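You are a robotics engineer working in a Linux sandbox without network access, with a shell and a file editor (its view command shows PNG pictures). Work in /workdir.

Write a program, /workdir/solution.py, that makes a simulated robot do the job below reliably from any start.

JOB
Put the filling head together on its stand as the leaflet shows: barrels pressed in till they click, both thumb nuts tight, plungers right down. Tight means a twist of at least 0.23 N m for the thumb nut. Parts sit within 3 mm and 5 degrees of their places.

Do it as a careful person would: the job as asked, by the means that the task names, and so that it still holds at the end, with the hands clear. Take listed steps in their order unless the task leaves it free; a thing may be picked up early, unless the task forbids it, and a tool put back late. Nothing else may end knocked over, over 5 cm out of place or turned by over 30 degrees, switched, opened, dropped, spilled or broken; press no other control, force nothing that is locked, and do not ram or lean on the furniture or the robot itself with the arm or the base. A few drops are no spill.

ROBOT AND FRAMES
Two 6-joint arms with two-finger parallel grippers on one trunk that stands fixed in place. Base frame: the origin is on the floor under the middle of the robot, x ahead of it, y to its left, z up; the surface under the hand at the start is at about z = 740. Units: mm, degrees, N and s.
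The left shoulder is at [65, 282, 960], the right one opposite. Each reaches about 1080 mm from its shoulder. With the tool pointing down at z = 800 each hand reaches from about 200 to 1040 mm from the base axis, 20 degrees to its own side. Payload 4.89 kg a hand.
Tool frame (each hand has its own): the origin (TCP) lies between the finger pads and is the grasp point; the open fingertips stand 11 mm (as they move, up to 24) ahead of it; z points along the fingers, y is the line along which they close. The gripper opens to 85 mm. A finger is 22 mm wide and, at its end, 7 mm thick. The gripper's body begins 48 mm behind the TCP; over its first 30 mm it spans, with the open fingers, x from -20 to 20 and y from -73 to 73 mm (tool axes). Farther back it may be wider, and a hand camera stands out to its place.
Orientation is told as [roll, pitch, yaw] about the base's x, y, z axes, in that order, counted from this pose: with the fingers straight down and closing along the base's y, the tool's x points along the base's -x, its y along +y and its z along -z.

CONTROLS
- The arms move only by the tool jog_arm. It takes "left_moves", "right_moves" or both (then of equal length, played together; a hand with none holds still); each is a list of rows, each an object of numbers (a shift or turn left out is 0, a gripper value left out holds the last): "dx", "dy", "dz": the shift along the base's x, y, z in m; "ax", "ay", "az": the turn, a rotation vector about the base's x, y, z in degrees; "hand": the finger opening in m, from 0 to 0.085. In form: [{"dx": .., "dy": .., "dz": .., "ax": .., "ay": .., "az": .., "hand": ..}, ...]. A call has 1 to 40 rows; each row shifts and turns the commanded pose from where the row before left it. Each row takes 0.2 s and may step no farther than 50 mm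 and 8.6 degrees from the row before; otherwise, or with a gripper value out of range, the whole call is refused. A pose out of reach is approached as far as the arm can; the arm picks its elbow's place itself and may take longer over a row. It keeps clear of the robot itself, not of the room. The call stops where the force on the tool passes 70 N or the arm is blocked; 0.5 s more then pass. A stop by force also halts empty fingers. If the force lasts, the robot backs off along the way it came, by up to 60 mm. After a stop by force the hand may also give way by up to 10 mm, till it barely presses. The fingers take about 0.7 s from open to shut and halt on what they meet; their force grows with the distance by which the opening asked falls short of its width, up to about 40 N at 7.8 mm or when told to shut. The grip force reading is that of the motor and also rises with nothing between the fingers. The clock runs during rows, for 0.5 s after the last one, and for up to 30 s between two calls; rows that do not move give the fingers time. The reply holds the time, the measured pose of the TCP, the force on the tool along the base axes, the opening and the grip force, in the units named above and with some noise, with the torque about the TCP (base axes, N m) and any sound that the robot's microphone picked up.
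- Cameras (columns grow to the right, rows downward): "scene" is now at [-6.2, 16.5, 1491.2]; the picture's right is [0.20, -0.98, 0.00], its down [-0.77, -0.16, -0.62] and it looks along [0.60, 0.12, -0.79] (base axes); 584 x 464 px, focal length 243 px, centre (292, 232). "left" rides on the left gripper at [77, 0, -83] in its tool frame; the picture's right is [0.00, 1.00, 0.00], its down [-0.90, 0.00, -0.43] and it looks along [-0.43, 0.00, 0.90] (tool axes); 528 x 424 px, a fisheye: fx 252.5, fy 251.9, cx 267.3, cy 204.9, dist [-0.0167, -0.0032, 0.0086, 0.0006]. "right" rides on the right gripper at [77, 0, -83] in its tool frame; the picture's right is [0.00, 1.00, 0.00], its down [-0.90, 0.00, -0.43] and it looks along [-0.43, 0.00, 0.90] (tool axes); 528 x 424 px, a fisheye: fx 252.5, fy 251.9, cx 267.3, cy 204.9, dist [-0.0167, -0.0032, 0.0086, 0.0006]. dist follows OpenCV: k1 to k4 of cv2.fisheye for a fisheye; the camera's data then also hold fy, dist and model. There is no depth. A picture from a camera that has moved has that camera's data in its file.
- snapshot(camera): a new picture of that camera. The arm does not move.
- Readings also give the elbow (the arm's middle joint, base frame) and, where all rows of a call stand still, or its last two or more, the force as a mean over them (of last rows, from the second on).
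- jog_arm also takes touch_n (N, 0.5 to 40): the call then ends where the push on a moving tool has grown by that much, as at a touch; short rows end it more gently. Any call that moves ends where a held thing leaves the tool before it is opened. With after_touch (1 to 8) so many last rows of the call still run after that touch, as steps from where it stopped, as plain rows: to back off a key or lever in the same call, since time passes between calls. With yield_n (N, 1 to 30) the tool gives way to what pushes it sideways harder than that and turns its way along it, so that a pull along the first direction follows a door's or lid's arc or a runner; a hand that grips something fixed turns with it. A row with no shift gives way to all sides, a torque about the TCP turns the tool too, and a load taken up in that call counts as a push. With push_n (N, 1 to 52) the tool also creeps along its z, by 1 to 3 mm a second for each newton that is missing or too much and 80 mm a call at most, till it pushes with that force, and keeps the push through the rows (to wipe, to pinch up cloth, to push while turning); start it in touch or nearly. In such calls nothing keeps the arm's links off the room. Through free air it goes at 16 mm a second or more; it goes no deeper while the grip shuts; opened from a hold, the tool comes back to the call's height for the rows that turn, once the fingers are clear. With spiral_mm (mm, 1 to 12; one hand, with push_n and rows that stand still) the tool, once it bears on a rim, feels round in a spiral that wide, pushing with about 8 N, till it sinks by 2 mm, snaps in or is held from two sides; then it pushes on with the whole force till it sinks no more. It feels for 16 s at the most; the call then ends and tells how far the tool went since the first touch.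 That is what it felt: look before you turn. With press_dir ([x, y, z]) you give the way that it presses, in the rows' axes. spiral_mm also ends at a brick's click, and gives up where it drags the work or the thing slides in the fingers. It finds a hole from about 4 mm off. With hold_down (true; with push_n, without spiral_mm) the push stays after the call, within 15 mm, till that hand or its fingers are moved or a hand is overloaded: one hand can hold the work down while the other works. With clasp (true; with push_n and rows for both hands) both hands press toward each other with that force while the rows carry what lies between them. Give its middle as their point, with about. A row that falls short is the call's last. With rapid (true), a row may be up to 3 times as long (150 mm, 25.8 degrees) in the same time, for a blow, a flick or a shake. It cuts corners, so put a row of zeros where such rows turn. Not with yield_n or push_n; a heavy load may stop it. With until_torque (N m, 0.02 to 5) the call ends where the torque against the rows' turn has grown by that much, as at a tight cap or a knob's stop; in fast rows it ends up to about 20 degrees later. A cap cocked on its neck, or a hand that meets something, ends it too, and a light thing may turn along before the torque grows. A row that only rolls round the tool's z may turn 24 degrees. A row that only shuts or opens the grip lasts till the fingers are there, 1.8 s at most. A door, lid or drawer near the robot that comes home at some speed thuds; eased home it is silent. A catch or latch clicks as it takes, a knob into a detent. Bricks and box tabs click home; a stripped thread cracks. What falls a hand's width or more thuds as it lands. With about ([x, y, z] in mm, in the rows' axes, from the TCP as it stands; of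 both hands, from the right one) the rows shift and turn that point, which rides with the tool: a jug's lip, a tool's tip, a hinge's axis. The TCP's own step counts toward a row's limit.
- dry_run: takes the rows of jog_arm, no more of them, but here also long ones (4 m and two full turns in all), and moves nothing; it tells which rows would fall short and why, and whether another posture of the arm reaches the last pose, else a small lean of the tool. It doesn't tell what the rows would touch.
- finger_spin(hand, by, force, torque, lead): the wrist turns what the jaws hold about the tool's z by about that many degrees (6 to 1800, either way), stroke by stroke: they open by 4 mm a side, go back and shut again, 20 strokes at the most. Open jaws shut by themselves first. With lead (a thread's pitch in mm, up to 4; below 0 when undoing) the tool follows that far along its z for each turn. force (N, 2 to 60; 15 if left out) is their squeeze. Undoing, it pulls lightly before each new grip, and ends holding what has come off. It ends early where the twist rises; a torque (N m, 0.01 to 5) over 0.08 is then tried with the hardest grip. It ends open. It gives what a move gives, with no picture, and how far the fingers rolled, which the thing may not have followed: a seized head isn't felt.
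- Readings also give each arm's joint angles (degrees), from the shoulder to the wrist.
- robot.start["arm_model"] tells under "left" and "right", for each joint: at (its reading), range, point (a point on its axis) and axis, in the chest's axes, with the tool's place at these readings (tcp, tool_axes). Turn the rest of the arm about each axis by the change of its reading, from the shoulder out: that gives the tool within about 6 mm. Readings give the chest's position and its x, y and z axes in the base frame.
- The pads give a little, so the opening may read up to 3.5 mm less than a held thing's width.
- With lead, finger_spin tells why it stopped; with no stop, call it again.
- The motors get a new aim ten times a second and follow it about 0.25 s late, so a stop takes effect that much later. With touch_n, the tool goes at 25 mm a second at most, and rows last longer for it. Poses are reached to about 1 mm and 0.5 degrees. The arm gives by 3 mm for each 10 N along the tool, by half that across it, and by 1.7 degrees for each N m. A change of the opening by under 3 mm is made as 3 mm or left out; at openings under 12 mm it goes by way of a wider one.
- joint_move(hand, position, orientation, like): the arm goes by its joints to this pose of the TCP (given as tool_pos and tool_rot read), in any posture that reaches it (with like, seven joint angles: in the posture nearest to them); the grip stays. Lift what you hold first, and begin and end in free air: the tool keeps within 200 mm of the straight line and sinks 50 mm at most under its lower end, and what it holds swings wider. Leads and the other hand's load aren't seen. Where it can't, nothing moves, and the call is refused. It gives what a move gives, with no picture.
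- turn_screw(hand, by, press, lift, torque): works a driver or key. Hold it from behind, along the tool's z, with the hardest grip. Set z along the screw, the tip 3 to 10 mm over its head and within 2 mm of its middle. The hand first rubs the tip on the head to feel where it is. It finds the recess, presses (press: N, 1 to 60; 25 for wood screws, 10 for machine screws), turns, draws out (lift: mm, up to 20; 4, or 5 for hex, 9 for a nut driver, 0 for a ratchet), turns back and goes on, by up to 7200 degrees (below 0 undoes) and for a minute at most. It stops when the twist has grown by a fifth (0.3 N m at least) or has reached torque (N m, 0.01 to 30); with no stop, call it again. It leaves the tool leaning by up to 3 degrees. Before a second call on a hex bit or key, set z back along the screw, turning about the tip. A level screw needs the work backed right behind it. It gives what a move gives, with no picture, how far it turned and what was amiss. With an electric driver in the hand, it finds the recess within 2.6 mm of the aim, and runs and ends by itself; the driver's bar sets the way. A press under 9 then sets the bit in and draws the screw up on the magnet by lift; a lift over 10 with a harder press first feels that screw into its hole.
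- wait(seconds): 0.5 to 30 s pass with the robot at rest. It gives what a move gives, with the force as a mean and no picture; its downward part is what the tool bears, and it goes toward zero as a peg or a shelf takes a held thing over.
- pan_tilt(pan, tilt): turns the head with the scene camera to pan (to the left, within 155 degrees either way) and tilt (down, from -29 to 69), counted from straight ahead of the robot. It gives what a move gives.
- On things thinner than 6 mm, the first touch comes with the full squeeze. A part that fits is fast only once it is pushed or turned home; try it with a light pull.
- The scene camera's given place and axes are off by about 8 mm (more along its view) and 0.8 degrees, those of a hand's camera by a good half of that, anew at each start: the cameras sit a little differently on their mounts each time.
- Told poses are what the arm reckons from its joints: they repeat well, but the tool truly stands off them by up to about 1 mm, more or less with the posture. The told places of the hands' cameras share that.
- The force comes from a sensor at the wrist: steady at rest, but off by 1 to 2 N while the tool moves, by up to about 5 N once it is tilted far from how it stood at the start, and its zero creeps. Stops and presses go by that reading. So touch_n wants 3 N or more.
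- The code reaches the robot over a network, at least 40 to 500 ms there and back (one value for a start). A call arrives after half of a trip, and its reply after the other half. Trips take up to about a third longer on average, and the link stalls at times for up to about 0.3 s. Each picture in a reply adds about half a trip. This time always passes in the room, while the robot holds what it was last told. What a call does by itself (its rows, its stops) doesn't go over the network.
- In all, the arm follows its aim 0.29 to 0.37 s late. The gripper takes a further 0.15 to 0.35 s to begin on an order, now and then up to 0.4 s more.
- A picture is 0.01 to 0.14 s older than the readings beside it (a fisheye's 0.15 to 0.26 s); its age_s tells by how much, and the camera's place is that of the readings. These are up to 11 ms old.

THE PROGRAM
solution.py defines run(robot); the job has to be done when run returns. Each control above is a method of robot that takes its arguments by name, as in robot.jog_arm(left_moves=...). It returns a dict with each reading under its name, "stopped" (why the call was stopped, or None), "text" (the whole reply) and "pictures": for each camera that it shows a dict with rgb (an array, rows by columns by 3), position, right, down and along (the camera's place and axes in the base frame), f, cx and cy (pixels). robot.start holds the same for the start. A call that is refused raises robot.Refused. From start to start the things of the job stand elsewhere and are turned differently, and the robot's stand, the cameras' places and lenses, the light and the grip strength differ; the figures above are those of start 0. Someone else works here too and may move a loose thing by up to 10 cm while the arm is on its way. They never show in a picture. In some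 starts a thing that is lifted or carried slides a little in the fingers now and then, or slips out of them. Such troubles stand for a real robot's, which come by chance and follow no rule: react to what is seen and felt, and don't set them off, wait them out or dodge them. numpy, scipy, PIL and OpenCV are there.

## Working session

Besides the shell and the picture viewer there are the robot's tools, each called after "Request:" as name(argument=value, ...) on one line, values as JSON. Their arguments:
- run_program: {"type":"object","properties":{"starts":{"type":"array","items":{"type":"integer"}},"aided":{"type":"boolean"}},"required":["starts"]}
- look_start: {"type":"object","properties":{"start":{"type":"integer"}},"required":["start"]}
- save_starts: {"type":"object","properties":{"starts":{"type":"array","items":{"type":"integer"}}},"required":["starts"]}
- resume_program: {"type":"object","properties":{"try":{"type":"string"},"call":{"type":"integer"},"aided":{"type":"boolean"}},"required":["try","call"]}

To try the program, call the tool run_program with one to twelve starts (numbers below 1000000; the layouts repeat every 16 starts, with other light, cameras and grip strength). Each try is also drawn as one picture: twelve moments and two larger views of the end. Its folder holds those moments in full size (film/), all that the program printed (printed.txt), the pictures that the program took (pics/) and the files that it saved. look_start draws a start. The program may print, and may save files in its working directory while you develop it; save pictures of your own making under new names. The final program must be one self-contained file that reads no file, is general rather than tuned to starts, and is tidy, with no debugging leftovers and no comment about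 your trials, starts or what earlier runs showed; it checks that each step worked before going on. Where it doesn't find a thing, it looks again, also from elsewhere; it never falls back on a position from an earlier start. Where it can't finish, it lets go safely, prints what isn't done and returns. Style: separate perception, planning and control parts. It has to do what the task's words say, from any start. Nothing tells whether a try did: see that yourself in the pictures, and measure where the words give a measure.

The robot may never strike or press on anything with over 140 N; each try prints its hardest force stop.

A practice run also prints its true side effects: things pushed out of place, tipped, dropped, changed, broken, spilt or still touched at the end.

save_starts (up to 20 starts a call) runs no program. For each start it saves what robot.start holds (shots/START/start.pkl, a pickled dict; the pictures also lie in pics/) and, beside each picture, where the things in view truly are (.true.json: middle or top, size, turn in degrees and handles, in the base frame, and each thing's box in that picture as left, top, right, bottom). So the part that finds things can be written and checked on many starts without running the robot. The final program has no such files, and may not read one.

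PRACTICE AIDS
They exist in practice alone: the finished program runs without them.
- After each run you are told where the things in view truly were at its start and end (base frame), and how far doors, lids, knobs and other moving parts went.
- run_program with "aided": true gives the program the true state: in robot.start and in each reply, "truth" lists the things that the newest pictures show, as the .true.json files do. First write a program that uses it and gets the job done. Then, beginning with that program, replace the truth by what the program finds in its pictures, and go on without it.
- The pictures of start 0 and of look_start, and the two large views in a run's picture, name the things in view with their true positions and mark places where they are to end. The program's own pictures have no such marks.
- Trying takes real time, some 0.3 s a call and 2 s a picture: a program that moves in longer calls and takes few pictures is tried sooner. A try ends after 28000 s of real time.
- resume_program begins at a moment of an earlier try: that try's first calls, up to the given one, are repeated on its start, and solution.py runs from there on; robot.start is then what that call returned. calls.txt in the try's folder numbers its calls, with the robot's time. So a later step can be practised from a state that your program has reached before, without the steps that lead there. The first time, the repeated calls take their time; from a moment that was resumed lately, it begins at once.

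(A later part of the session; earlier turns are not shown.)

```bash
cd /workdir; cat src/d_*.py src/e_*.py
```

```text
# ======================================================================================================
# Perception: the station
# ======================================================================================================

class TableMap:
    """A grid on the table, seen from above."""

    def __init__(self, frame, low, high, cell):
        self.frame, self.cell = frame, cell
        self.xs, self.ys = (np.arange(a, b, cell) for a, b in zip(low, high))
        self.shape = len(self.xs), len(self.ys)

    def points(self, height):
        return self.frame.to_world(grid(self.xs, self.ys, [height])).reshape(*self.shape, 3)

    def place(self, index):
        return self.frame.to_world([self.xs[index[0]], self.ys[index[1]], 0])


def find_station_roughly(views):
    """The station's frame to within a centimetre or so, and a score near 1 where the match is good."""
    cell = 5.0
    table = TableMap(Pose([0, 0, TABLE_HEIGHT]), (150, -750), (1150, 750), cell)
    tops = [solid for solid in FIXED_SOLIDS + [Box(PLATE_REST, [18, 108, 4])] if solid.half[:2].prod() > 900]
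    heights = [0] + [solid.pose.p[2] + solid.half[2] for solid in tops]
    masks = [view.clear_of_hand(8) for view in views]
    signs = [mask * (1 - 2 * view.colour(None)) for view, mask in zip(views, masks)]
    layers = []
    for height in heights:
        pixels = [view.project(table.points(height)) for view in views]
        layers.append(sum(map(sample, signs, pixels)) / np.maximum(1, sum(map(sample, masks, pixels))))
    patch = TableMap(Pose(), (-350, -350), (351, 351), cell).points(0)
    best = -np.inf, None
    for yaw in range(-45, 46, 3):
        local = patch @ turn(yaw * Z)
        gaps = np.array([solid.distance(local + solid.pose.p[2] * Z) for solid in tops])
        around = ((gaps.min(axis=0) > 8) & (gaps.min(axis=0) < 35)).astype(float)
        kernels = [-around / around.sum()] + list((gaps < 0) / np.sum(gaps < 0))
        score = sum(cv2.filter2D(layer, -1, kernel, borderType=cv2.BORDER_CONSTANT)
                    for layer, kernel in zip(layers, kernels))
        if score.max() > best[0]:
            best = score.max(), Pose(table.place(np.unravel_index(score.argmax(), score.shape)), turn(yaw * Z))
    return best[1], best[0]


def calibrate(views, rough):
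    """Fits the station's frame and the cameras' mounts to the fixtures' edges.

    Returns the frame and, for the worse camera, the share of the expected edges that lie within a pixel.
    """
    cameras = list(dict.fromkeys(view.camera for view in views))
    mounts = [camera.mount for camera in cameras]
    spreads = [30, 30, 1, 5] + [7, 7, 7, 0.5, 0.5, 0.5, 0.4, 0.4, 0.4] * len(cameras)
    values = np.zeros(len(spreads))

    def apply(trial):
        for camera, mount, own in zip(cameras, mounts, trial[4:].reshape(-1, 9)):
            camera.mount, camera.arm_error = mount.nudged(own), own[6:]
        return rough.nudged(np.r_[trial[:3], 0, 0, trial[3]])

    def residuals(trial):
        frame = apply(trial)
        return np.concatenate([match.errors(points, frame.inverse() * match.view.pose) for match, points, _ in found])

    for slide, reach in ((15, 2), (8, 2), (4, 2), (0, 2), (0, 1.5)):
        station, found = apply(values), []
        usable = {camera: next(view for view in views if view.camera is camera).clear_of_hand(2 + slide / 3)
                  for camera in cameras}
        for view, fixture in product(views, LANDMARKS):
            points, tangents = visible_edges(fixture.solids + fixture.holes, station.to_local(view.pose.p), FIXED_SOLIDS, 5)
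            match = EdgeMatch(view, station.to_world(points), tangents @ station.R.T, usable[view.camera])
            expected = len(match.index)
            if expected > 40:
                if slide:
                    match.slide(slide)
                match.snap(reach)
                found.append((match, points, expected))
        if not found:
            return rough, 0.0
        values = robust_step(residuals, values, 0, spreads, 0.4 + slide / 12)
    station, tally = apply(values), {camera: np.array([0, 1]) for camera in cameras}
    for match, points, expected in found:
        tally[match.view.camera] += np.sum(np.abs(match.errors(points, station.inverse() * match.view.pose)) < 1), expected
    return station, min(hits / expected for hits, expected in tally.values())


class Evidence:
    """What some views show of one kind's colour, where the hand and the known solids don't hide it."""

    def __init__(self, kind, views, hiders, layers=None):
        self.kind, self.views, self.hiders = kind, views, hiders
        self.layers = [(view, self._layer(view)) for view in views] if layers is None else layers

    def _layer(self, view):
        depth = np.minimum(view.depth_map(self.hiders), view.hand_depth)
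        return np.dstack([2 * view.colour(self.kind) - 1, np.minimum(depth, 1e4)]).astype(np.float32)

    def of(self, views):
        """The same, from these views alone."""
        return Evidence(self.kind, views, self.hiders, [layer for layer in self.layers if layer[0] in views])

    def votes(self, points):
        """For each point the sum of the views' votes, from -1 to 1 each, and how many views see it."""
        total, count = np.zeros((2,) + points.shape[:-1])
        for view, layer in self.layers:
            local = view.pose.to_local(points)
            vote, depth = np.moveaxis(sample(layer, view.camera.pixels(local), cv2.INTER_NEAREST), -1, 0)
            seen = depth > norm(local) - 3
            total += vote * seen
            count += seen
        return total, count


def table_bounds(table, bare):
    """The rectangle (low and high corner, in the station's frame) in which the table's top shows."""
    xs, ys = table.xs[bare.sum(axis=1) * table.cell > 150], table.ys[bare.sum(axis=0) * table.cell > 150]
    return np.array([[xs.min(), ys.min()], [xs.max(), ys.max()]])


def find_leaflets(scene, views, table, covered):
    """Tent cards, from their footprints among the covered cells, each then fitted to its edges."""
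    patch = TableMap(Pose(), (-260, -260), (261, 261), table.cell).points(0)
    footprint = block(0, 0, LEAFLET_HALF_DEPTH, LEAFLET_HALF_WIDTH, -99, 99)
    covered, solids = covered.astype(np.float32), []
    for _ in range(2):
        best = 0.9, None
        for yaw in range(-40, 41, 2):
            local = patch @ turn(yaw * Z)
            gap = footprint.distance(local)
            border = (np.abs(gap) < 20) & (local[..., 0] < 50)
            inner, outer = border & (gap < 0), border & (gap > 0)
            kernel = 0.5 * inner / inner.sum() + 0.5 * (gap < 0) / np.sum(gap < 0) - outer / outer.sum()
            score = cv2.filter2D(covered, -1, kernel, borderType=cv2.BORDER_CONSTANT)
            if score.max() > best[0]:
                place = table.place(np.unravel_index(score.argmax(), score.shape))
                best = score.max(), Pose(place, scene.station.R @ turn(yaw * Z))
        if best[1] is None:
            break
        covered[footprint.moved(best[1]).distance(table.points(0)) < 10] = 0
        pose, _ = fit_edges(leaflet_solids(), best[1], views, scene.fixtures, [5, 5, 0.01, 0.01, 0.01, 1.5], (5, 3), 12)
        solids += placed(leaflet_solids(), pose)
    return solids


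def find_surroundings(scene, views):
    """Enters the table's extent, the wall behind it and the leaflets into the scene."""
    table = TableMap(scene.station, (-500, -900), (500, 700), 4.0)
    total, count = Evidence(None, views, scene.fixtures).votes(table.points(0))
    bare = total + count > 1.5
    scene.bounds = table_bounds(table, total > 0.7 * count + 0.1)
    on_table = (table.xs <= scene.bounds[1, 0])[:, None] & (table.ys <= scene.bounds[1, 1])
    wall = block(scene.bounds[1, 0] + 50, 0, 50, 1500, 0, 1500).moved(scene.station)
    scene.surroundings = [wall] + find_leaflets(scene, views, table, (1.0 - 2 * bare) * (count > 0) * on_table)


def find_clutter(scene, views):
    """Enters a box over each patch of the table that something unknown covers."""
    table = TableMap(scene.station, scene.bounds[0] + 25, scene.bounds[1] - 25, 4.0)
    points = table.points(0)
    total, count = Evidence(None, views, [solid.grown(4) for solid in scene.solids()]).votes(points)
    covered = (total + count < 0.5) & (count > 1)
    for leaf in scene.surroundings[1:]:
        covered &= leaf.distance(points) > 110 * (leaf.pose.to_local(points)[..., 0] * leaf.pose.axis[0] > 0) + 12
    covered = cv2.morphologyEx(covered.astype(np.uint8), cv2.MORPH_OPEN, np.ones((4, 4)))
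    scene.clutter = []
    for column, row, columns, rows, _ in cv2.connectedComponentsWithStats(covered)[2][1:]:
        half = np.array([rows, columns]) * table.cell / 2
        box = block(table.xs[row] + half[0] - 2, table.ys[column] + half[1] - 2, *(half + 3), 0, 85)
        scene.clutter.append(box.moved(scene.station))


# ======================================================================================================
# Perception: the parts
# ======================================================================================================

# How a pose may vary (shifts, then turns): on a level top, freely, in a seat, and between the fingers.
FLAT, FREE = np.array([1, 1, 1e-3, 1e-3, 1e-3, 2.5]), np.array([1, 1, 1, 2.5, 2.5, 2.5])
SEATED, PINCHED = np.array([0.5, 0.5, 1.5, 0.7, 0.7, 0.3]), np.array([1, 0.1, 1, 0.1, 2, 0.15])


class Fit(namedtuple("Fit", "pose match share")):
    """A part's pose, with how well its colour (match) and its edges (share) agree with the pictures."""

    @property
    def merit(self):
        return self.match + self.share

    @property
    def sound(self):
        return self.match > 0.5 and self.merit > 0.92


def best_fit(fits):
    return max(fits, key=lambda fit: fit.merit, default=None)


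class Sight:
    """The rays of some views that pass through a region, each with its vote for one kind of part."""

    def __init__(self, evidence, region, spacing):
        self.kind, self.views, self.hiders = evidence.kind, evidence.views, evidence.hiders
        steps, bundles = spread(norm(region.half), spacing), [np.zeros((0, 8))]
        for view, layer in evidence.layers:
            eye = view.pose.p
            rays = Pose(region.pose.p - eye, axes_along(region.pose.p - eye)).to_world(grid(steps, steps, [0]))
            rays = unit(rays[np.isfinite(region.entry(eye, rays))])
            seen = sample(layer, view.project(eye + rays))
            bundles.append(np.hstack([np.tile(eye, (len(rays), 1)), rays, seen])[seen[:, 1] > 0])
        bundles = np.vstack(bundles)
        self.eyes, self.rays, self.votes, self.depths = bundles[:, :3], bundles[:, 3:6], bundles[:, 6], bundles[:, 7]
        self.ray_area = spacing ** 2

    def covered(self, poses, margin=0):
        """For each pose of the part, the rays on which its colour would show."""
        places, axes = np.array([pose.p for pose in poses]), np.array([pose.R for pose in poses])
        eyes, rays = (self.eyes - places[:, None]) @ axes, self.rays @ axes
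        return np.any([solid.grown(margin).entry(eyes, rays) < self.depths + 2 for solid in self.kind.painted], axis=0)

    def scores(self, poses):
        return np.concatenate([self.covered(poses[i:i + 8]) @ self.votes for i in range(0, len(poses), 8)])

    def match(self, pose):
        """From 0 to 1, how well the colour fills the part's outline and ends there; low where little is seen."""
        inside, around, shown = self.covered([pose])[0], self.covered([pose], 6)[0], (self.votes + 1) / 2
        return shown @ inside / (inside.sum() + 0.7 * shown @ (around & ~inside) + 50 / self.ray_area)


def near(solids, points, reach):
    return [solid for solid in solids if np.min(solid.distance(points)) < reach]


def showing(views, point, count):
    """So many views that have the point in their picture: near ones, from sides that differ."""
    views = [view for view in views if sample(view.hand_depth, view.project(point)) > norm(point - view.pose.p) - 20]
    chosen = []
    while views and len(chosen) < count:
        def drawback(view):
            apart = min([angle(view.pose.p - point, other.pose.p - point) for other in chosen] + [20])
            return norm(point - view.pose.p) * (2 - apart / 20)
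        chosen.append(min(views, key=drawback))
        views.remove(chosen[-1])
    return chosen


def body_middle(kind, pose):
    return Pose(pose.to_world(kind.blob))


def resting_guesses(kind, tilt, seed, reach, step):
    """Poses in which the part rests at this tilt on the table, with its colour's middle near the seed.

    Reach (along the part and across it) and step say how far from it and how densely.
    """
    guesses, span = [], 180 if kind.reversible else 360
    for yaw in [0] if kind.round and tilt % 180 == 0 else np.arange(0, span, min(20, 400 / kind.size + 2)):
        axes = turn(yaw * Z) @ turn(tilt * Y) if kind.round else turn((yaw + 90) * Z)
        offset = axes @ kind.blob * [1, 1, 0] - kind.height(axes) * Z
        shifts = grid(spread(reach[0], step), spread(reach[1], step), [0]) @ turn(-yaw * Z)
        guesses += [Pose(seed - offset + shift, axes) for shift in shifts]
    return guesses


def climb(sight, pose, spreads, pivot=None):
    """Searches at random, ever closer, for the nearby pose that the colours back best."""
    random, pivot = np.random.default_rng(1), pivot or body_middle(sight.kind, pose)
    offset, middle = pivot.inverse() * pose, np.zeros(6)
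    for _ in range(5):
        steps = middle + spreads * random.standard_normal((16 * np.sum(spreads > 0.05), 6))
        elite = steps[np.argsort(-sight.scores([pivot.nudged(step) * offset for step in steps]))[:len(steps) // 6]]
        middle, spreads = elite.mean(axis=0), 0.7 * elite.std(axis=0) + 0.3 * spreads
    return pivot.nudged(middle) * offset


def refine(sight, pose, spreads, pivot=None):
    """The fit that the part's edges give, starting from this pose."""
    kind = sight.kind
    pose, share = fit_edges(kind.solids, pose, sight.views, near(sight.hiders, pose.p, 150), spreads, (3, 2, 1.5),
                            2.5 if kind.round else 5, kind.holes, pivot or body_middle(kind, pose))
    return Fit(pose, sight.match(pose), share)


def intrusion(kind, pose, solids, table):
    """How deep the part would lie in the table or in another solid; below zero, how far it keeps from them."""
    skin = pose.to_world(kind.skin)
    return max([table - skin[:, 2].min()] + [-solid.distance(skin).min() for solid in solids])


def close_sight(evidence, pose):
    kind = evidence.kind
    return Sight(evidence, kind.body.moved(pose).grown(20 if kind is NOZZLE else 12), kind.grain)


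def fit_at_seed(evidence, seed, table):
    """The fit of a resting part that best explains the colour over the seed, if any does."""
    kind = evidence.kind
    coarse = Sight(evidence, post(*seed[:2], 2 * kind.size, seed[2], seed[2] + 30), 2 * kind.grain)
    fits, most = [], 0
    for tilt in kind.tilts:
        long = kind.size > 20 and not (kind.round and tilt == 0)
        guesses = resting_guesses(kind, tilt, seed, (kind.size if long else 9, 9), 3 * kind.grain)
        scores = coarse.scores(guesses) * coarse.ray_area
        if scores.max() < 0.6 * most + 30:
            continue
        pose, most = guesses[scores.argmax()], max(most, scores.max())
        sight = close_sight(evidence, pose)
        if not long:
            middle = np.mean([guesses[i].to_world(kind.blob) for i in np.argsort(-scores)[:len(scores) // 9]], axis=0)
            guesses = resting_guesses(kind, tilt, np.r_[middle[:2], seed[2]], (3.6, 3.6), 2.4)
            pose = guesses[sight.scores(guesses).argmax()]
        pose = climb(sight, pose, (3 if long else 2) * FLAT)
        options = [(refine(sight, pose, 2 * FLAT), 0.0)]
        if near(evidence.hiders, pose.to_world(kind.skin), 2.5):
            options.append((refine(sight, climb(sight, pose, 1.8 * FREE), 2 * FREE), 0.02))
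        for fit, doubt in options:
            doubt += 0.05 * max(0, intrusion(kind, fit.pose, evidence.hiders, table) - 0.7)
            fits.append(fit._replace(share=fit.share - doubt))
    return best_fit(fits)


def find_seeds(scene, evidence, around):
    """Points on the table and on other tops, best first, over which the views agree on the colour."""
    low, high = np.maximum(scene.bounds[0], [-500, -640]), np.minimum(scene.bounds[1], [500, 640])
    maps = [TableMap(scene.station, low, high, 3.0)]
    for solid in scene.fixtures + scene.part_solids():
        top = solid.pose.shifted(solid.half[2] * Z)
        if isinstance(solid, Box) and top.axis[2] > 0.99 and top.p[2] > scene.table + 6:
            maps.append(TableMap(top, -solid.half[:2], solid.half[:2], 3.0))
    seeds = []
    for table in maps:
        points = table.points(12 if evidence.kind.round else 6)
        total, count = evidence.votes(points)
        backing = cv2.GaussianBlur(total / (count + 0.25), (0, 0), 1.5)
        if around is not None:
            backing[norm(points[..., :2] - around[:2]) > 190] = -1
        while backing.max() > 0.2:
            index = np.unravel_index(backing.argmax(), backing.shape)
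            seeds.append((backing.max() - 0.1 * (table is not maps[0]), table.place(index)))
            cv2.circle(backing, (int(index[1]), int(index[0])), 7 if evidence.kind.round else 20, -1, -1)
    return [place for _, place in sorted(seeds, key=lambda seed: -seed[0])[:20]]


def overlap(kind, pose, other):
    return np.mean(kind.body.moved(other).distance(pose.to_world(kind.body.grown(-3).skin(4))) < 0) > 0.1


def fit_upright(evidence, pose, rise):
    """The fit of a part that stands in a rack or a seat: at this pose, or so much higher at the most."""
    body = evidence.kind.body.moved(pose.shifted(rise / 2 * Z))
    sight = Sight(evidence, type(body)(body.pose, body.half + [14, 14, 14 + rise / 2]), evidence.kind.grain)
    guesses = [pose.shifted(height * Z) for height in np.arange(0, rise + 0.1, 2)]
    scores = sight.scores(guesses)
    return best_fit(refine(sight, guess, SEATED) for guess in {pose, guesses[scores.argmax()]})


def find_parts(kind, scene, views, wanted, around=None):
    """Up to so many parts of the kind that the scene doesn't hold yet, the most certain first."""
    evidence, fits = Evidence(kind, views, scene.solids()), []
    places = [(scene.station * Pose(place), 0) for place in RACKED.get(kind, [])]
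    places += [(scene.seat(kind, index), kind.entry) for index in scene.open_seats(kind)]
    for pose, rise in places:
        if all(norm(part.pose.p - pose.p) > 10 for part in scene.parts if part.kind is kind):
            fits.append(fit_upright(evidence.of(showing(views, pose.p, 6)), pose, rise))
    fits = [fit for fit in fits if fit.sound and fit.share > 0.35]
    for seed in find_seeds(scene, evidence, around) if len(fits) < wanted else []:
        if all(kind.body.moved(fit.pose).distance(seed + 10 * Z) > 6 for fit in fits if fit.sound):
            fits += filter(None, [fit_at_seed(evidence.of(showing(views, seed, 6)), seed, scene.table)])
    parts = []
    for fit in sorted(fits, key=lambda fit: -fit.merit):
        if fit.sound and len(parts) < wanted and not any(overlap(kind, fit.pose, part.pose) for part in parts):
            parts.append(Part(kind, fit.pose))
    return parts


def fit_again(part, view, scene):
    """The fit of a resting part in a new, close view, near where it was."""
    sight = close_sight(Evidence(part.kind, [view], scene.solids([part])), part.pose)
    kept, slid = (refine(sight, pose, FLAT) for pose in (part.pose, climb(sight, part.pose, 2 * FLAT)))
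    return slid if slid.merit > kept.merit + 0.03 else kept


def fit_held(part, tool, views, scene):
    """The fit of a part that may have slid between the fingers of the tool."""
    sight = close_sight(Evidence(part.kind, views, scene.solids([part])), part.pose)
    pivot = tool.nudged([0, 0, 12, 0, 0, 0])
    kept = refine(sight, part.pose, PINCHED, pivot)
    slid = refine(sight, climb(sight, part.pose, 4 * PINCHED, pivot), 2 * PINCHED, pivot)
    return slid if slid.merit > kept.merit + 0.05 else kept
```

```bash
cd /workdir; cat src/k_*.py src/l_*.py; 
```

```text
# ======================================================================================================
# Planning: reach
# ======================================================================================================

class ArmModel:
    """Closed-form kinematics of one arm, in the posture that it starts in (elbow up)."""

    JOINTS = (0, 1, 3, 4, 5, 6)

    def __init__(self, model, chest):
        point = np.array(model["point"]) + chest
        axis = np.array(model["axis"])
        tool = Pose(np.array(model["tcp"]) + chest, np.array(model["tool_axes"]).T)
        side = unit(axis[1])
        self.base = point[0]
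        self.wrist_to_tcp = (tool.p - point[5]) @ tool.axis
        wrist = tool.p - self.wrist_to_tcp * tool.axis
        self.offsets = [(q - self.base) @ side for q in (point[1], point[4], wrist)]
        self.upper, self.fore, self.link = (
            norm(cross(b - a, side))
            for a, b in ((point[1], point[3]), (point[3], point[4]), (point[4], wrist)))
        self.limits = np.array(model["range"])[list(self.JOINTS)]
        angles, _, own_axes = self._solve(tool)
        self.signs = np.sign(np.sum(axis[list(self.JOINTS)] * own_axes, axis=1))
        self.zeros = np.array(model["at"])[list(self.JOINTS)] - self.signs * angles

    def _solve(self, tool, slack=0.0):
        wrist = tool.p - self.wrist_to_tcp * tool.axis
        flat = (wrist - self.base)[:2]
        if np.hypot(*flat) < abs(self.offsets[2]) + 60:
            return None
        azimuth = np.degrees(np.arctan2(flat[1], flat[0]) - np.arcsin(self.offsets[2] / np.hypot(*flat)))
        out, side = heading(azimuth), heading(azimuth + 90)
        link = unit(cross(tool.axis, side))
        knuckle = wrist - self.link * link
        span = knuckle - self.base - self.offsets[2] * side
        reach = norm(span)
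        if not 150 < reach < self.upper + self.fore - 2 - 12 * slack:
            return None
        lift = np.arccos((self.upper ** 2 + reach ** 2 - self.fore ** 2) / (2 * self.upper * reach))
        upper = turn(-np.degrees(lift) * side) @ span * (self.upper / reach)
        angles = np.array([
            azimuth, angle_about(out, upper, side), angle_about(upper, span - upper, side),
            angle_about(span - upper, link, side), angle_about(side, tool.axis, link),
            angle_about(link, tool.R[:, 0], tool.axis)])
        shoulder, fore = (self.base + offset * side for offset in self.offsets[:2])
        outward = np.sign(self.offsets[2]) * side
        limbs = [(shoulder, shoulder + upper, 62), (fore + upper, fore + span, 48),
                 (fore + span - 15 * outward, knuckle, 52), (knuckle - 15 * link, wrist, 52),
                 (wrist - 15 * tool.axis, wrist + 60 * tool.axis, 48)]
        return angles, limbs, np.array([Z, side, side, side, link, tool.axis])

    def posture(self, tool, slack=1.0):
        """Joint angles and limbs (capsules: end, end, radius), or None where the pose is out of reach."""
        solved = self._solve(tool, slack)
        if solved is None:
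            return None
        middle = self.limits.mean(axis=1)
        joints = middle + wrap(self.zeros + self.signs * solved[0] - middle)
        if np.any(joints < self.limits[:, 0] + 4 * slack) or np.any(joints > self.limits[:, 1] - 4 * slack):
            return None
        if abs(abs(joints[4]) - 90) > 70 - 5 * slack:
            return None
        return joints, solved[1]


def tilt_and_roll(axes):
    tilt = swing(-Z, axes[:, 2])
    return rotvec(tilt), angle_about(Y, tilt.T @ axes[:, 1], Z)


def hand_axes(yaw, lean=0.0):
    """Fingers down, with the camera looking along yaw; lean raises the fingers toward that side."""
    return turn(yaw * Z) @ turn(-lean * Y) @ TOOL_DOWN


def glide(arm, start, goal, spacing=15.0):
    """Poses along a straight move, rolling the way that the wrist allows; None where the arm can't follow."""
    (tilt, roll), (last_tilt, last_roll) = tilt_and_roll(start.R), tilt_and_roll(goal.R)
    short = wrap(last_roll - roll)
    for rolled in (short, short - np.copysign(360, short)):
        count = int(max(norm(goal.p - start.p), 3 * (norm(last_tilt - tilt) + abs(rolled))) / spacing) + 1
        poses = [Pose(start.p + u * (goal.p - start.p),
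                      turn(tilt + u * (last_tilt - tilt)) @ hand_axes(roll + u * rolled))
                 for u in np.linspace(0, 1, count + 1)]
        postures = [arm.posture(pose) for pose in poses[1:]]
        first = arm.posture(start, slack=0)
        if first and all(postures) and np.abs(np.diff([p[0] for p in [first] + postures], axis=0)).max() < 30:
            return poses
    return None


# ======================================================================================================
# Planning: free space
# ======================================================================================================

TRUNK = block(0, 0, 150, 250, 0, 1600)
ROOMY = 14.0


class Cloud:
    """Points on a body, in small clumps, each clump with the margin that it is given."""

    def __init__(self, *groups):
        clumps = [(clump, margin) for points, margin in groups for clump in self._split(points)]
        self.points = np.array([np.resize(clump, (20, 3)) for clump, _ in clumps])
        self.margins = np.array([margin for _, margin in clumps])
        self.middles = self.points.mean(axis=1)
        self.radii = norm(self.points - self.middles[:, None]).max(axis=1)

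    def _split(self, points):
        if len(points) <= 20:
            return [points]
        ordered = points[np.argsort(points[:, np.ptp(points, axis=0).argmax()], kind="stable")]
        return [clump for half in np.array_split(ordered, 2) for clump in self._split(half)]


def outer_skin(solids, spacing):
    skins = [solid.skin(spacing) for solid in solids]
    return np.vstack([skin[np.all([other.distance(skin) > -0.5 for other in solids], axis=0)] for skin in skins])


@lru_cache(maxsize=None)
def hand_cloud(opening):
    solids = finger_solids(opening)
    tips = [solid for index, solid in enumerate(solids) if index % 5 < 2]
    links = [solid for solid in solids if solid not in tips]
    return Cloud((outer_skin(tips, 4), 0), (outer_skin(links, 8), 2), (outer_skin(PALM_SOLIDS + MOUNTED_SOLIDS, 14), 7))


@lru_cache(maxsize=None)
def part_cloud(kind):
    return Cloud((kind.skin, 0))


def arm_solids(arm, tool):
    """A generous hull of an arm and its hand."""
    posture = arm.posture(tool, slack=0)
    hull = placed([post(0, 0, 72, -150, 25), block(70, 0, 42, 28, -135, -68)], tool)
    return hull + [Cylinder(Pose((a + b) / 2, axes_along(b - a)), [radius, radius, norm(b - a) / 2 + radius / 2])
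                   for a, b, radius in (posture[1] if posture else [])]


class Space:
    """Where one arm may go: within its reach, above the floor and clear of the solids."""

    def __init__(self, arm, solids, floor):
        self.arm, self.solids, self.floor = arm, solids, floor
        self.places, self.axes, self.halves, self.round, corners = map(np.array, zip(
            *[(solid.pose.p, solid.pose.R, solid.half, isinstance(solid, Cylinder), solid.corners) for solid in solids]))
        self.low, self.high = corners.min(axis=1), corners.max(axis=1)

    def _distances(self, which, points):
        local = np.abs((points - self.places[which, None]) @ self.axes[which])
        x, y, z = np.moveaxis(local, 2, 0)
        round_ = self.round[which, None]
        x, y, z = (np.where(round_, np.hypot(x, y), x), y * ~round_, z) - self.halves[which].T[..., None]
        outside = np.sqrt(np.maximum(x, 0) ** 2 + np.maximum(y, 0) ** 2 + np.maximum(z, 0) ** 2)
        return outside + np.minimum(np.maximum(np.maximum(x, y), z), 0)

    def _ball_gaps(self, middles, radii, enough):
        """The solids that come near any of the balls, and each one's gap to each ball."""
        reach = radii[:, None] + enough
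        boxed = (self.low < (middles + reach).max(axis=0)) & (self.high > (middles - reach).min(axis=0))
        which = np.flatnonzero(boxed.all(axis=1))
        return which, self._distances(which, middles) - radii

    def body_gap(self, cloud, pose, enough=ROOMY):
        """From a body to the nearest solid, less its margins; enough at the most."""
        which, gaps = self._ball_gaps(pose.to_world(cloud.middles), cloud.radii + cloud.margins, enough)
        solids, clumps = np.nonzero(gaps < enough)
        gaps = self._distances(which[solids], pose.to_world(cloud.points[clumps])) - cloud.margins[clumps, None]
        return gaps.min(initial=enough)

    def gap(self, tool, opening, load=None, enough=ROOMY):
        """How far the arm, the hand and its load (kind, pose in the tool) keep from the solids; below zero if not."""
        for cloud, pose in [(hand_cloud(round(opening)), tool)] + ([(part_cloud(load[0]), tool * load[1])] if load else []):
            if ((cloud.points @ pose.R[2]).min(axis=1) - cloud.margins).min() + pose.p[2] < self.floor:
                return -np.inf
            enough = self.body_gap(cloud, pose, enough)
            if enough < -3:
                return enough
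        posture = self.arm.posture(tool)
        if posture is None:
            return -np.inf
        ends, radii = np.array([limb[:2] for limb in posture[1][1:]]), np.array([limb[2] + 8 for limb in posture[1][1:]])
        limbs, shares = np.repeat(np.arange(4), [9, 3, 3, 3]), np.r_[np.linspace(0.3, 1, 9), [0, 0.5, 1] * 3][:, None]
        middles = ends[limbs, 0] * (1 - shares) + ends[limbs, 1] * shares
        if (middles[:, 2] - radii[limbs]).min() < self.floor:
            return -np.inf
        return self._ball_gaps(middles, radii[limbs], enough)[1].min(initial=enough)

    def gap_along(self, tool, shift, opening, enough):
        """The least gap on a short straight move."""
        for share in np.linspace(1, 0, int(norm(shift) / 10) + 1, endpoint=False):
            enough = self.gap(tool.shifted(share * shift), opening, None, enough)
            if enough < 0:
                break
        return enough

    def route(self, start, goal, opening, load=None):
        """The corners of a clear way that rises no more than it must, or None."""
        ends = [(pose, min(self.gap(pose, opening, load), ROOMY)) for pose in (start, goal)]
        if ends[1][1] < 0:
            return None
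        verdicts = {}

        def wanted(pose):
            return min([ROOMY] + [gap + 0.15 * norm(pose.p - end.p) for end, gap in ends]) - 1

        def clear(a, b):
            if (a, b) not in verdicts:
                poses = glide(self.arm, a, b)
                verdicts[a, b] = poses is not None and all(
                    self.gap(pose, opening, load) >= max(wanted(pose), -2.9) for pose in poses[1::2] + poses[2::2])
            return verdicts[a, b]

        for vias in self._detours(start, goal):
            corners = [start] + vias + [goal]
            if all(clear(a, b) for a, b in zip(corners, corners[1:])):
                return corners[1:]
        return None

    def _detours(self, start, goal):
        yield []
        heights = [self.floor + rise for rise in (80, 120, 160, 200, 250, 310)]
        raised = {(pose, height): pose.shifted((height - pose.p[2]) * Z) for pose in (start, goal) for height in heights
                  if height > pose.p[2] + 15}
        for height in heights:
            first, last = ([raised[pose, height]] if (pose, height) in raised else [] for pose in (start, goal))
            yield from (first, last, first + last)
        random = np.random.default_rng(2)
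        for _ in range(150):
            place = (start.p + goal.p) / 2 + [-80, 0, 0] + random.normal(0, 110, 3)
            place[2] = self.floor + random.uniform(150, 380)
            middle = Pose(place, hand_axes(tilt_and_roll(random.choice([start, goal]).R)[1]))
            first, last = ([pose.shifted(random.uniform(20, 150) * random.choice([Z, -pose.axis]))]
                           for pose in (start, goal))
            yield first * random.integers(2) + [middle] + last * random.integers(2)


def viewpoints(camera, point, distance):
    """Tool poses from which the camera sees the point from that far, well clear of the fingers."""
    ahead = camera.mount.p + distance * unit([-0.27, 0, 1])
    for yaw, lean in product(range(-150, 181, 30), (-25, -5, 15, 35)):
        axes = hand_axes(yaw, lean)
        yield Pose(point - axes @ ahead, axes)
```

```bash
cd /workdir; cat src/m_*.py src/n_*.py
```

```text
# ======================================================================================================
# Planning: grips, picks and placements
# ======================================================================================================

Grip = namedtuple("Grip", "tool width fits cost")
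Pick = namedtuple("Pick", "hand part grip tool opening approach lift")
Placement = namedtuple("Placement", "tool short retreat")

TIGHTEST = 0.4
RELEASE = 4.5


def slanted(width, slant, bite, low, flipped):
    """The tool in the frame of a part whose axis it grips across, pointing toward the part's x.

    slant: the angle between the fingers and the part's downward axis.
    bite: how far the pads' leading corner reaches past that axis; low: the height of their lower corner.
    """
    sine, cosine = np.sin(np.radians(slant)), np.cos(np.radians(slant))
    along = np.array([sine, 0, -cosine])
    tip = np.array([bite - PAD_HALF_WIDTH * abs(cosine), 0, low + PAD_HALF_WIDTH * sine])
    return Pose(tip - fingertip(width) * along, axes_from(along, -Y if flipped else Y))


def contact_length(solid, held):
    """Over what length of its axis the pads touch this solid of a part that has that pose in the tool."""
    x, _, z = held.to_world(solid.pose.p + np.outer(spread(solid.half[2], 0.5), Z)).T
    tip = fingertip(2 * solid.half[0])
    return 0.5 * np.sum((np.abs(x) < PAD_HALF_WIDTH) & (z < tip) & (z > tip - PAD_LENGTH))


@lru_cache(maxsize=None)
def grips(kind):
    """All grips for a kind of part; fits tells whether it can be fitted to the head when held so."""
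    from_above = {NOZZLE: [12.5], BARREL: [14], PLATE: [-12, -2.7], NUT: [-4.5], PLUNGER: [38]}[kind]
    from_aside = {NOZZLE: [12.5, 16, 7], BARREL: [4, -8, 16, -20, 26, -34], PLATE: [], NUT: [-7.5], PLUNGER: [38, 43]}[kind]
    found = []
    for flipped in (False, True):
        for low in from_above:
            tool = slanted(kind.width, 0, PAD_HALF_WIDTH, low, flipped)
            found.append(Grip(tool if kind.round else Pose(R=turn(90 * Z)) * tool, kind.width, True, low / 100))
        for slant, shallow, low in product((35, 45, 55, 65, 78, 90, 110, 130), (0, 3), from_aside):
            tool = slanted(kind.width, slant, kind.width / 2 - 1.3 - shallow, low, flipped)
            contact = contact_length(kind.body, tool.inverse())
            cost = abs(slant - 50) / 15 + 0.4 * shallow + 0.25 * max(0, 14 - contact) + abs(low - from_aside[0]) / 30
            if contact >= 7:
                found.append(Grip(tool, kind.width, slant <= 65 and kind is not NUT, cost))
        if kind is NOZZLE:
            found += [Grip(slanted(12, slant, bite, low, flipped), 12, False, 3 + (9 - bite) / 2)
                      for slant, low in ((90, -12.5), (105, -12), (120, -11)) for bite in (9, 6, 4)]
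        for bite, aside in product({NOZZLE: [-7.3], BARREL: [9.3]}.get(kind, []), (0, -4, 4)):
            length = 2 * kind.body.half[2]
            tool = Pose(kind.body.pose.p + [bite - fingertip(length), aside, 0], axes_from(X, -Z if flipped else Z))
            found.append(Grip(tool, length, False, 4 + abs(aside) / 8))
    palm = PALM_SOLIDS + MOUNTED_SOLIDS
    return [grip for grip in found if not near(palm, grip.tool.to_local(kind.skin), 6)]


def aspects(kind, pose):
    """The frames that the part could as well be given, by its symmetry, with x about as far down as it goes."""
    ends = [pose, pose.nudged([0, 0, 0, 180, 0, 0])] if kind.reversible else [pose]
    if not kind.round:
        return [(end, 0.0) for end in ends]
    if abs(pose.axis[2]) > 0.8:
        return [(Pose(end.p, axes_from(end.axis, heading(yaw))), 0.0) for end in ends for yaw in range(0, 360, 15)]
    level = [Pose(end.p, axes_from(end.axis, cross(Z, end.axis))) for end in ends]
    return [(end.nudged([0, 0, 0, 0, 0, spin]), abs(spin) / 8) for end in level for spin in (0, -10, 10, -22, 22)]


def cheapest(searches):
    """The cost and the result of the best of many searches, or None.

    Each search yields its cost so far with None as it works, and at last its whole cost with its result.
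    """
    queue = [(0.0, index, None, search) for index, search in enumerate(searches)]
    while queue:
        cost, index, result, search = heapq.heappop(queue)
        if result is not None:
            return cost, result
        step = next(search, None)
        if step is not None:
            heapq.heappush(queue, (step[0], index, step[1], search))
    return None


def crowding(gap):
    """The cost of a tight place; none from 6 mm on."""
    return 12 / (min(gap, 6) + 1) - 12 / 7


def way_out(space, tool, opening, enough):
    """The gap and the shift of the best short move of the empty hand away from a part."""
    best = -np.inf, None
    for way in (-tool.axis, Z, Z - tool.axis):
        if best[0] < enough - 0.2:
            best = max(best, (space.gap_along(tool, 45 * unit(way), opening, enough), 45 * unit(way)), key=lambda b: b[0])
    return best


def plan_lift(space, part, tool, width):
    """The shifts that take a gripped part out of where it lies, or None."""
    cloud = part_cloud(part.kind)
    if abs(part.pose.axis[2]) > 0.9:
        return [45 * Z]
    least = space.body_gap(cloud, part.pose, 0.5) - 0.8
    for aside in [0 * Z] + [reach * heading(yaw) + 2 * Z for reach in (8, 16, 28) for yaw in range(0, 360, 45)]:
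        stops = [share * aside for share in (0.5, 1)] + [aside + rise * Z for rise in range(4, 41, 6)]
        if (all(space.body_gap(cloud, part.pose.shifted(stop), 1) > least for stop in stops)
                and all(space.gap(tool.shifted(stop), width, None, 1) > 0 for stop in stops)):
            return [aside, 40 * Z] if norm(aside) else [40 * Z]
    return None


def search_pick(space, hand, part, grip, tool, cost):
    """A search (see cheapest) for how to come to this grip and leave with the part."""
    cost += grip.cost + max(0, angle(tool.axis, -Z) - 35) / 12
    yield cost, None
    shut = space.gap(tool, grip.width, None, 6)
    if shut < TIGHTEST:
        return
    yield cost + crowding(shut), None
    best = TIGHTEST, None, None
    for opening in sorted({min(grip.width + extra, WIDEST) for extra in (16, 10, 6)}, reverse=True):
        gap = space.gap(tool, opening, None, min(shut, (opening - grip.width) / 2))
        if gap > best[0]:
            gap, approach = way_out(space, tool, opening, gap)
            best = max(best, (gap, opening, approach), key=lambda option: option[0])
    if best[1]:
        yield cost + crowding(best[0]), None
        lift = plan_lift(space, part, tool, grip.width)
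        if lift:
            yield cost + crowding(best[0]) + len(lift) - 1, Pick(hand, part, grip, tool, *best[1:], lift)


def search_placement(space, tool, width, short, rise, cost):
    """A search (see cheapest) for how to come down from so high and let go, so far short of this pose."""
    yield cost, None
    end, opening = tool.shifted(short * Z), min(width + RELEASE, WIDEST)
    gap = space.gap(end, opening, None, 6)
    if gap >= TIGHTEST:
        yield cost + crowding(gap), None
        gap, retreat = way_out(space, end, opening, space.gap_along(end, rise * Z, width, gap))
        if gap >= TIGHTEST:
            yield cost + crowding(gap), Placement(end, short, retreat)


def twist(arm, tool):
    """The cost of a tool that doesn't face the way that comes easiest to the arm."""
    facing = tool.axis if angle(tool.axis, -Z) > 15 else -tool.R[:, 0]
    return abs(wrap(bearing(facing) - bearing(tool.p - arm.base) / 2)) / 90


def best_placement(space, kind, held, seat, near_to=None):
    """The cost and the best way to put a part, held so, into the seat; None if there is none."""
    def search(yaw, short):
        tool = seat.nudged([0, 0, 0, 0, 0, yaw]) * held.inverse()
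        cost = norm(rotvec(tool.R @ near_to.R.T)) / 10 if near_to else twist(space.arm, tool)
        return search_placement(space, tool, kind.width, short, kind.entry + 12, cost + short / 5)

    return cheapest(search(yaw, short) for yaw in range(0, 360, 15 if kind.round else 180)
                    for short in ((2, 5, 8, 12) if kind is NOZZLE else (0,)))


class Planner:
    """Chooses the hand, the part and the grip for the next move, given the scene and where the hands are."""

    def __init__(self, scene, hands):
        self.scene, self.hands = scene, hands
        self.active, self.failed = None, []

    def space(self, hand, without=(), clearance=0.8, parked=False):
        """The hand's space; the other arm is taken where it is, or where it will be once it has made way."""
        others = [solid for other in self.hands if other is not hand
                  for solid in arm_solids(other.arm, other.park if parked else other.pose)]
        return Space(hand.arm, [TRUNK] + others + self.scene.obstacles(without), self.scene.table + clearance)

    def _pick_searches(self, hand, part, only_fitting):
        space = self.space(hand, [part], parked=True)
        cost = 0.7 * (hand is not self.active) + norm(part.pose.p - hand.arm.base) / 400
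        for grip in grips(part.kind):
            for frame, spin in aspects(part.kind, part.pose) if grip.fits or not only_fitting else []:
                tool = frame * grip.tool
                if tool.axis[2] < -0.42:
                    tried = sum(norm(tool.p - old.p) < 6 and abs(tool.axis @ old.axis) > 0.99 for old in self.failed)
                    yield space, search_pick(space, hand, part, grip, tool, cost + spin + 3 * tried)

    def fitting(self, parts, seat, placements=None):
        """The cost and the best pick from which one of the parts can go straight to the seat, or None."""
        placements = {} if placements is None else placements

        def search(space, picking):
            for cost, pick in picking:
                yield cost, None
                if pick:
                    key = pick.hand, pick.grip
                    if key not in placements:
                        placements[key] = best_placement(space, pick.part.kind, pick.grip.tool.inverse(), seat)
                    if placements[key]:
                        yield cost + placements[key][0], pick

        return cheapest(search(*entry) for hand in self.hands for part in parts
                        for entry in self._pick_searches(hand, part, True))

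    def any_pick(self, parts):
        """The cost and the best pick of one of the parts, whatever the grip, or None."""
        return cheapest(picking for hand in self.hands for part in parts
                        for _, picking in self._pick_searches(hand, part, False))

    def next_pick(self, parts, seat):
        """The pick to make, and whether its part goes to the seat or is only laid out on the open table."""
        direct = self.fitting(parts, seat)
        indirect = None if direct and direct[0] < 8 else self.any_pick(parts)
        if direct and (not indirect or direct[0] < indirect[0] + 4):
            return direct[1], True
        if not indirect:
            skin = np.vstack([part.pose.to_world(part.kind.skin) for part in parts])
            indirect = self.any_pick([other for other in self.scene.parts
                                      if other.seat is None and other not in parts and near(other.solids, skin, 45)])
        return indirect and (indirect[1], False)

    def laying_out(self, hand, part, held, width, seat):
        """How to lay a held part on the open table, so that it can go from there to the seat if one is given."""
        kind, scene, placements = part.kind, self.scene, {}
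        space = self.space(hand, [part], clearance=-3)
        solids = scene.obstacles([part])

        def search(pose, cost):
            tool = pose * held.inverse()
            for cost, placement in search_placement(space, tool, width, 0, 40, cost + twist(hand.arm, tool) / 2):
                yield cost, None
                if placement:
                    kept, part.pose = part.pose, pose
                    after = self.fitting([part], seat, placements) if seat else (0,)
                    part.pose = kept
                    if after:
                        yield cost + max(0, after[0] - 5), placement

        def searches():
            for x, y in grid(np.arange(-300, 100, 45), np.arange(-400, 401, 50)):
                place = scene.station.to_world([x, y, 0])
                inside = np.all(([x, y] > scene.bounds[0] + 110) & ([x, y] < scene.bounds[1] - 110))
                room = min(solid.distance(place + 10 * Z) for solid in solids) - kind.skin.max()
                for yaw in range(0, 360, 30) if inside and room > 35 else []:
                    axes = turn(yaw * Z) @ turn(kind.tilts[0] * Y)
                    cost = norm(place - part.pose.p) / 200 + max(0, 70 - room) / 15 + max(0, x + 200) / 60
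                    if kind.tilts[0] and seat:
                        cost += angle(axes[:, 2], unit((hand.arm.base - place) * [1, 1, 0])) / 40
                    yield search(Pose(place + kind.height(axes) * Z, axes), cost)

        best = cheapest(searches())

    def viewpoint(self, hand, kind, pose, seen_from, without=()):
        """A free pose from which the hand's camera sees much of a part there, from a side that is new; or None."""
        space, skin = self.space(hand, clearance=20), pose.to_world(kind.painted[0].skin(12))
        point, hiders = pose.to_world(kind.blob), near(self.scene.solids(without), pose.p, 150)

        def search(tool, distance):
            eye = tool.to_world(hand.camera.mount.p)
            apart = min([angle(eye - point, other - point) for other in seen_from] + [40])
            cost = distance / 100 + (40 - apart) / 8 + norm(tool.p - hand.pose.p) / 300
            cost += norm(rotvec(tool.R @ hand.pose.R.T)) / 120
            yield cost, None
            if space.gap(tool, hand.opening) >= ROOMY:
                yield cost + 6 * (1 - unhidden(skin, eye, hiders).mean()), tool

        best = cheapest(search(tool, distance) for distance in (230, 300)
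                        for tool in viewpoints(hand.camera, point, distance))


# ======================================================================================================
# Control: one hand
# ======================================================================================================

TOUCH = 5.0
STILL = [{}, {}]


class Mishap(Exception):
    """A step that didn't go as planned."""


class Dropped(Mishap):
    """The part has left the fingers."""


def row(start, goal):
    step = np.r_[(goal.p - start.p) / 1000, rotvec(goal.R @ start.R.T)]
    return dict(zip(("dx", "dy", "dz", "ax", "ay", "az"), step.tolist()))


class Hand:
    """One arm with its gripper and its camera, and the part that it holds."""

    def __init__(self, robot, side, readings):
        self.robot, self.side, self.readings = robot, side, readings
        self.sign = 1 if side == "left" else -1
        self.arm = ArmModel(robot.start["arm_model"][side], readings["chest position"])
        self.camera = Camera(robot.start["pictures"][side], self.told)
        self.park = Pose([380, 480 * self.sign, TABLE_HEIGHT + 380], TOOL_DOWN)
        self.part = self.held = self.width = None
        self.clicks = 0

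    @property
    def told(self):
        axes = Rotation.from_euler("xyz", self.readings[f"{self.side}_tool_rot"], degrees=True).as_matrix()
        return Pose(self.readings[f"{self.side}_tool_pos"], axes @ TOOL_DOWN)

    @property
    def pose(self):
        return self.told.shifted(self.camera.arm_error)

    @property
    def opening(self):
        return min(self.readings[f"{self.side}_width"], WIDEST)

    @property
    def load(self):
        return self.part and (self.part.kind, self.held)

    def view(self, picture):
        return View(self.camera, picture, self.told, self.opening)

    def look(self):
        return self.view(self.robot.snapshot(camera=self.side)["pictures"][self.side])

    def _call(self, control, **arguments):
        """Runs one control and takes in its readings; returns why it stopped early, or None."""
        try:
            reply = control(**arguments)
        except self.robot.Refused as refusal:
            raise Mishap(f"the {self.side} arm refused a move: {refusal}") from None
        self.readings.update(reply)
        self.clicks += any(line.startswith("heard") and ("snap" in line or "click" in line)
                           for line in reply["text"].splitlines())
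        if self.part:
            self.part.pose = self.pose * self.held
            if self.opening < self.width - 4:
                raise Dropped(f"the {self.part.kind.name} slipped out of the {self.side} hand")
        return reply["stopped"]

    def jog(self, rows, **options):
        for first in range(0, len(rows), 40):
            stopped = self._call(self.robot.jog_arm, **{f"{self.side}_moves": rows[first:first + 40]}, **options)
            if stopped:
                return stopped
        return None

    def follow(self, corners, pace, opening=None):
        """Goes through free air from corner to corner, so many mm a row, and then sets the fingers."""
        rows, start = [], self.pose
        for corner in corners:
            poses = glide(self.arm, start, corner, min(pace, 24)) or [start, corner]
            rows += [row(a, b) for a, b in zip(poses, poses[1:])] + STILL
            start = corner
        if opening is not None and abs(opening - self.opening) > 1:
            rows.append({"hand": opening / 1000})
        stopped = self.jog(rows)
        if stopped or norm(self.pose.p - start.p) > 6:
            raise Mishap(f"the {self.side} arm didn't get where it was sent: {stopped or 'out of reach'}")

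    def settle(self, goal):
        """Comes to a nearby pose as exactly as the arm can."""
        for _ in range(3):
            if norm(self.pose.p - goal.p) < 0.25 and norm(rotvec(goal.R @ self.pose.R.T)) < 0.2:
                break
            self.follow([goal], 10)

    def feel(self, shift, pace, touch=TOUCH):
        """Makes a straight move of so many mm a row that ends at a touch; returns how much of it is left."""
        goal, count = self.pose.p + shift, int(np.ceil(norm(shift) / pace))
        if count:
            self.jog([row(Pose(), Pose(shift / count))] * count + STILL, touch_n=touch)
        return float((goal - self.pose.p) @ unit(shift))

    def feel_for_hole(self, push):
        """Bears on a rim and feels round till the part sinks in."""
        self.jog(STILL, push_n=push, spiral_mm=4, press_dir=[0, 0, -1])

    def shut(self):
        self.jog([{"hand": 0.0}] + STILL)

    def hold(self, part, held):
        self.part, self.held, self.width = part, held, self.opening
        part.pose = self.pose * held

    def let_go(self, opening):
        self.part = None
        self.jog([{"hand": min(opening, WIDEST) / 1000}] + STILL)

    def screw(self, degrees, pitch, torque):
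        """Turns what lies between the fingers, up to this torque; returns how far, and whether it got there."""
        self.part = None
        stopped = self._call(self.robot.finger_spin, hand=self.side, by=degrees, lead=pitch, torque=torque)
        return self.readings["fingers rolled"], "torque asked for" in (stopped or "")
```

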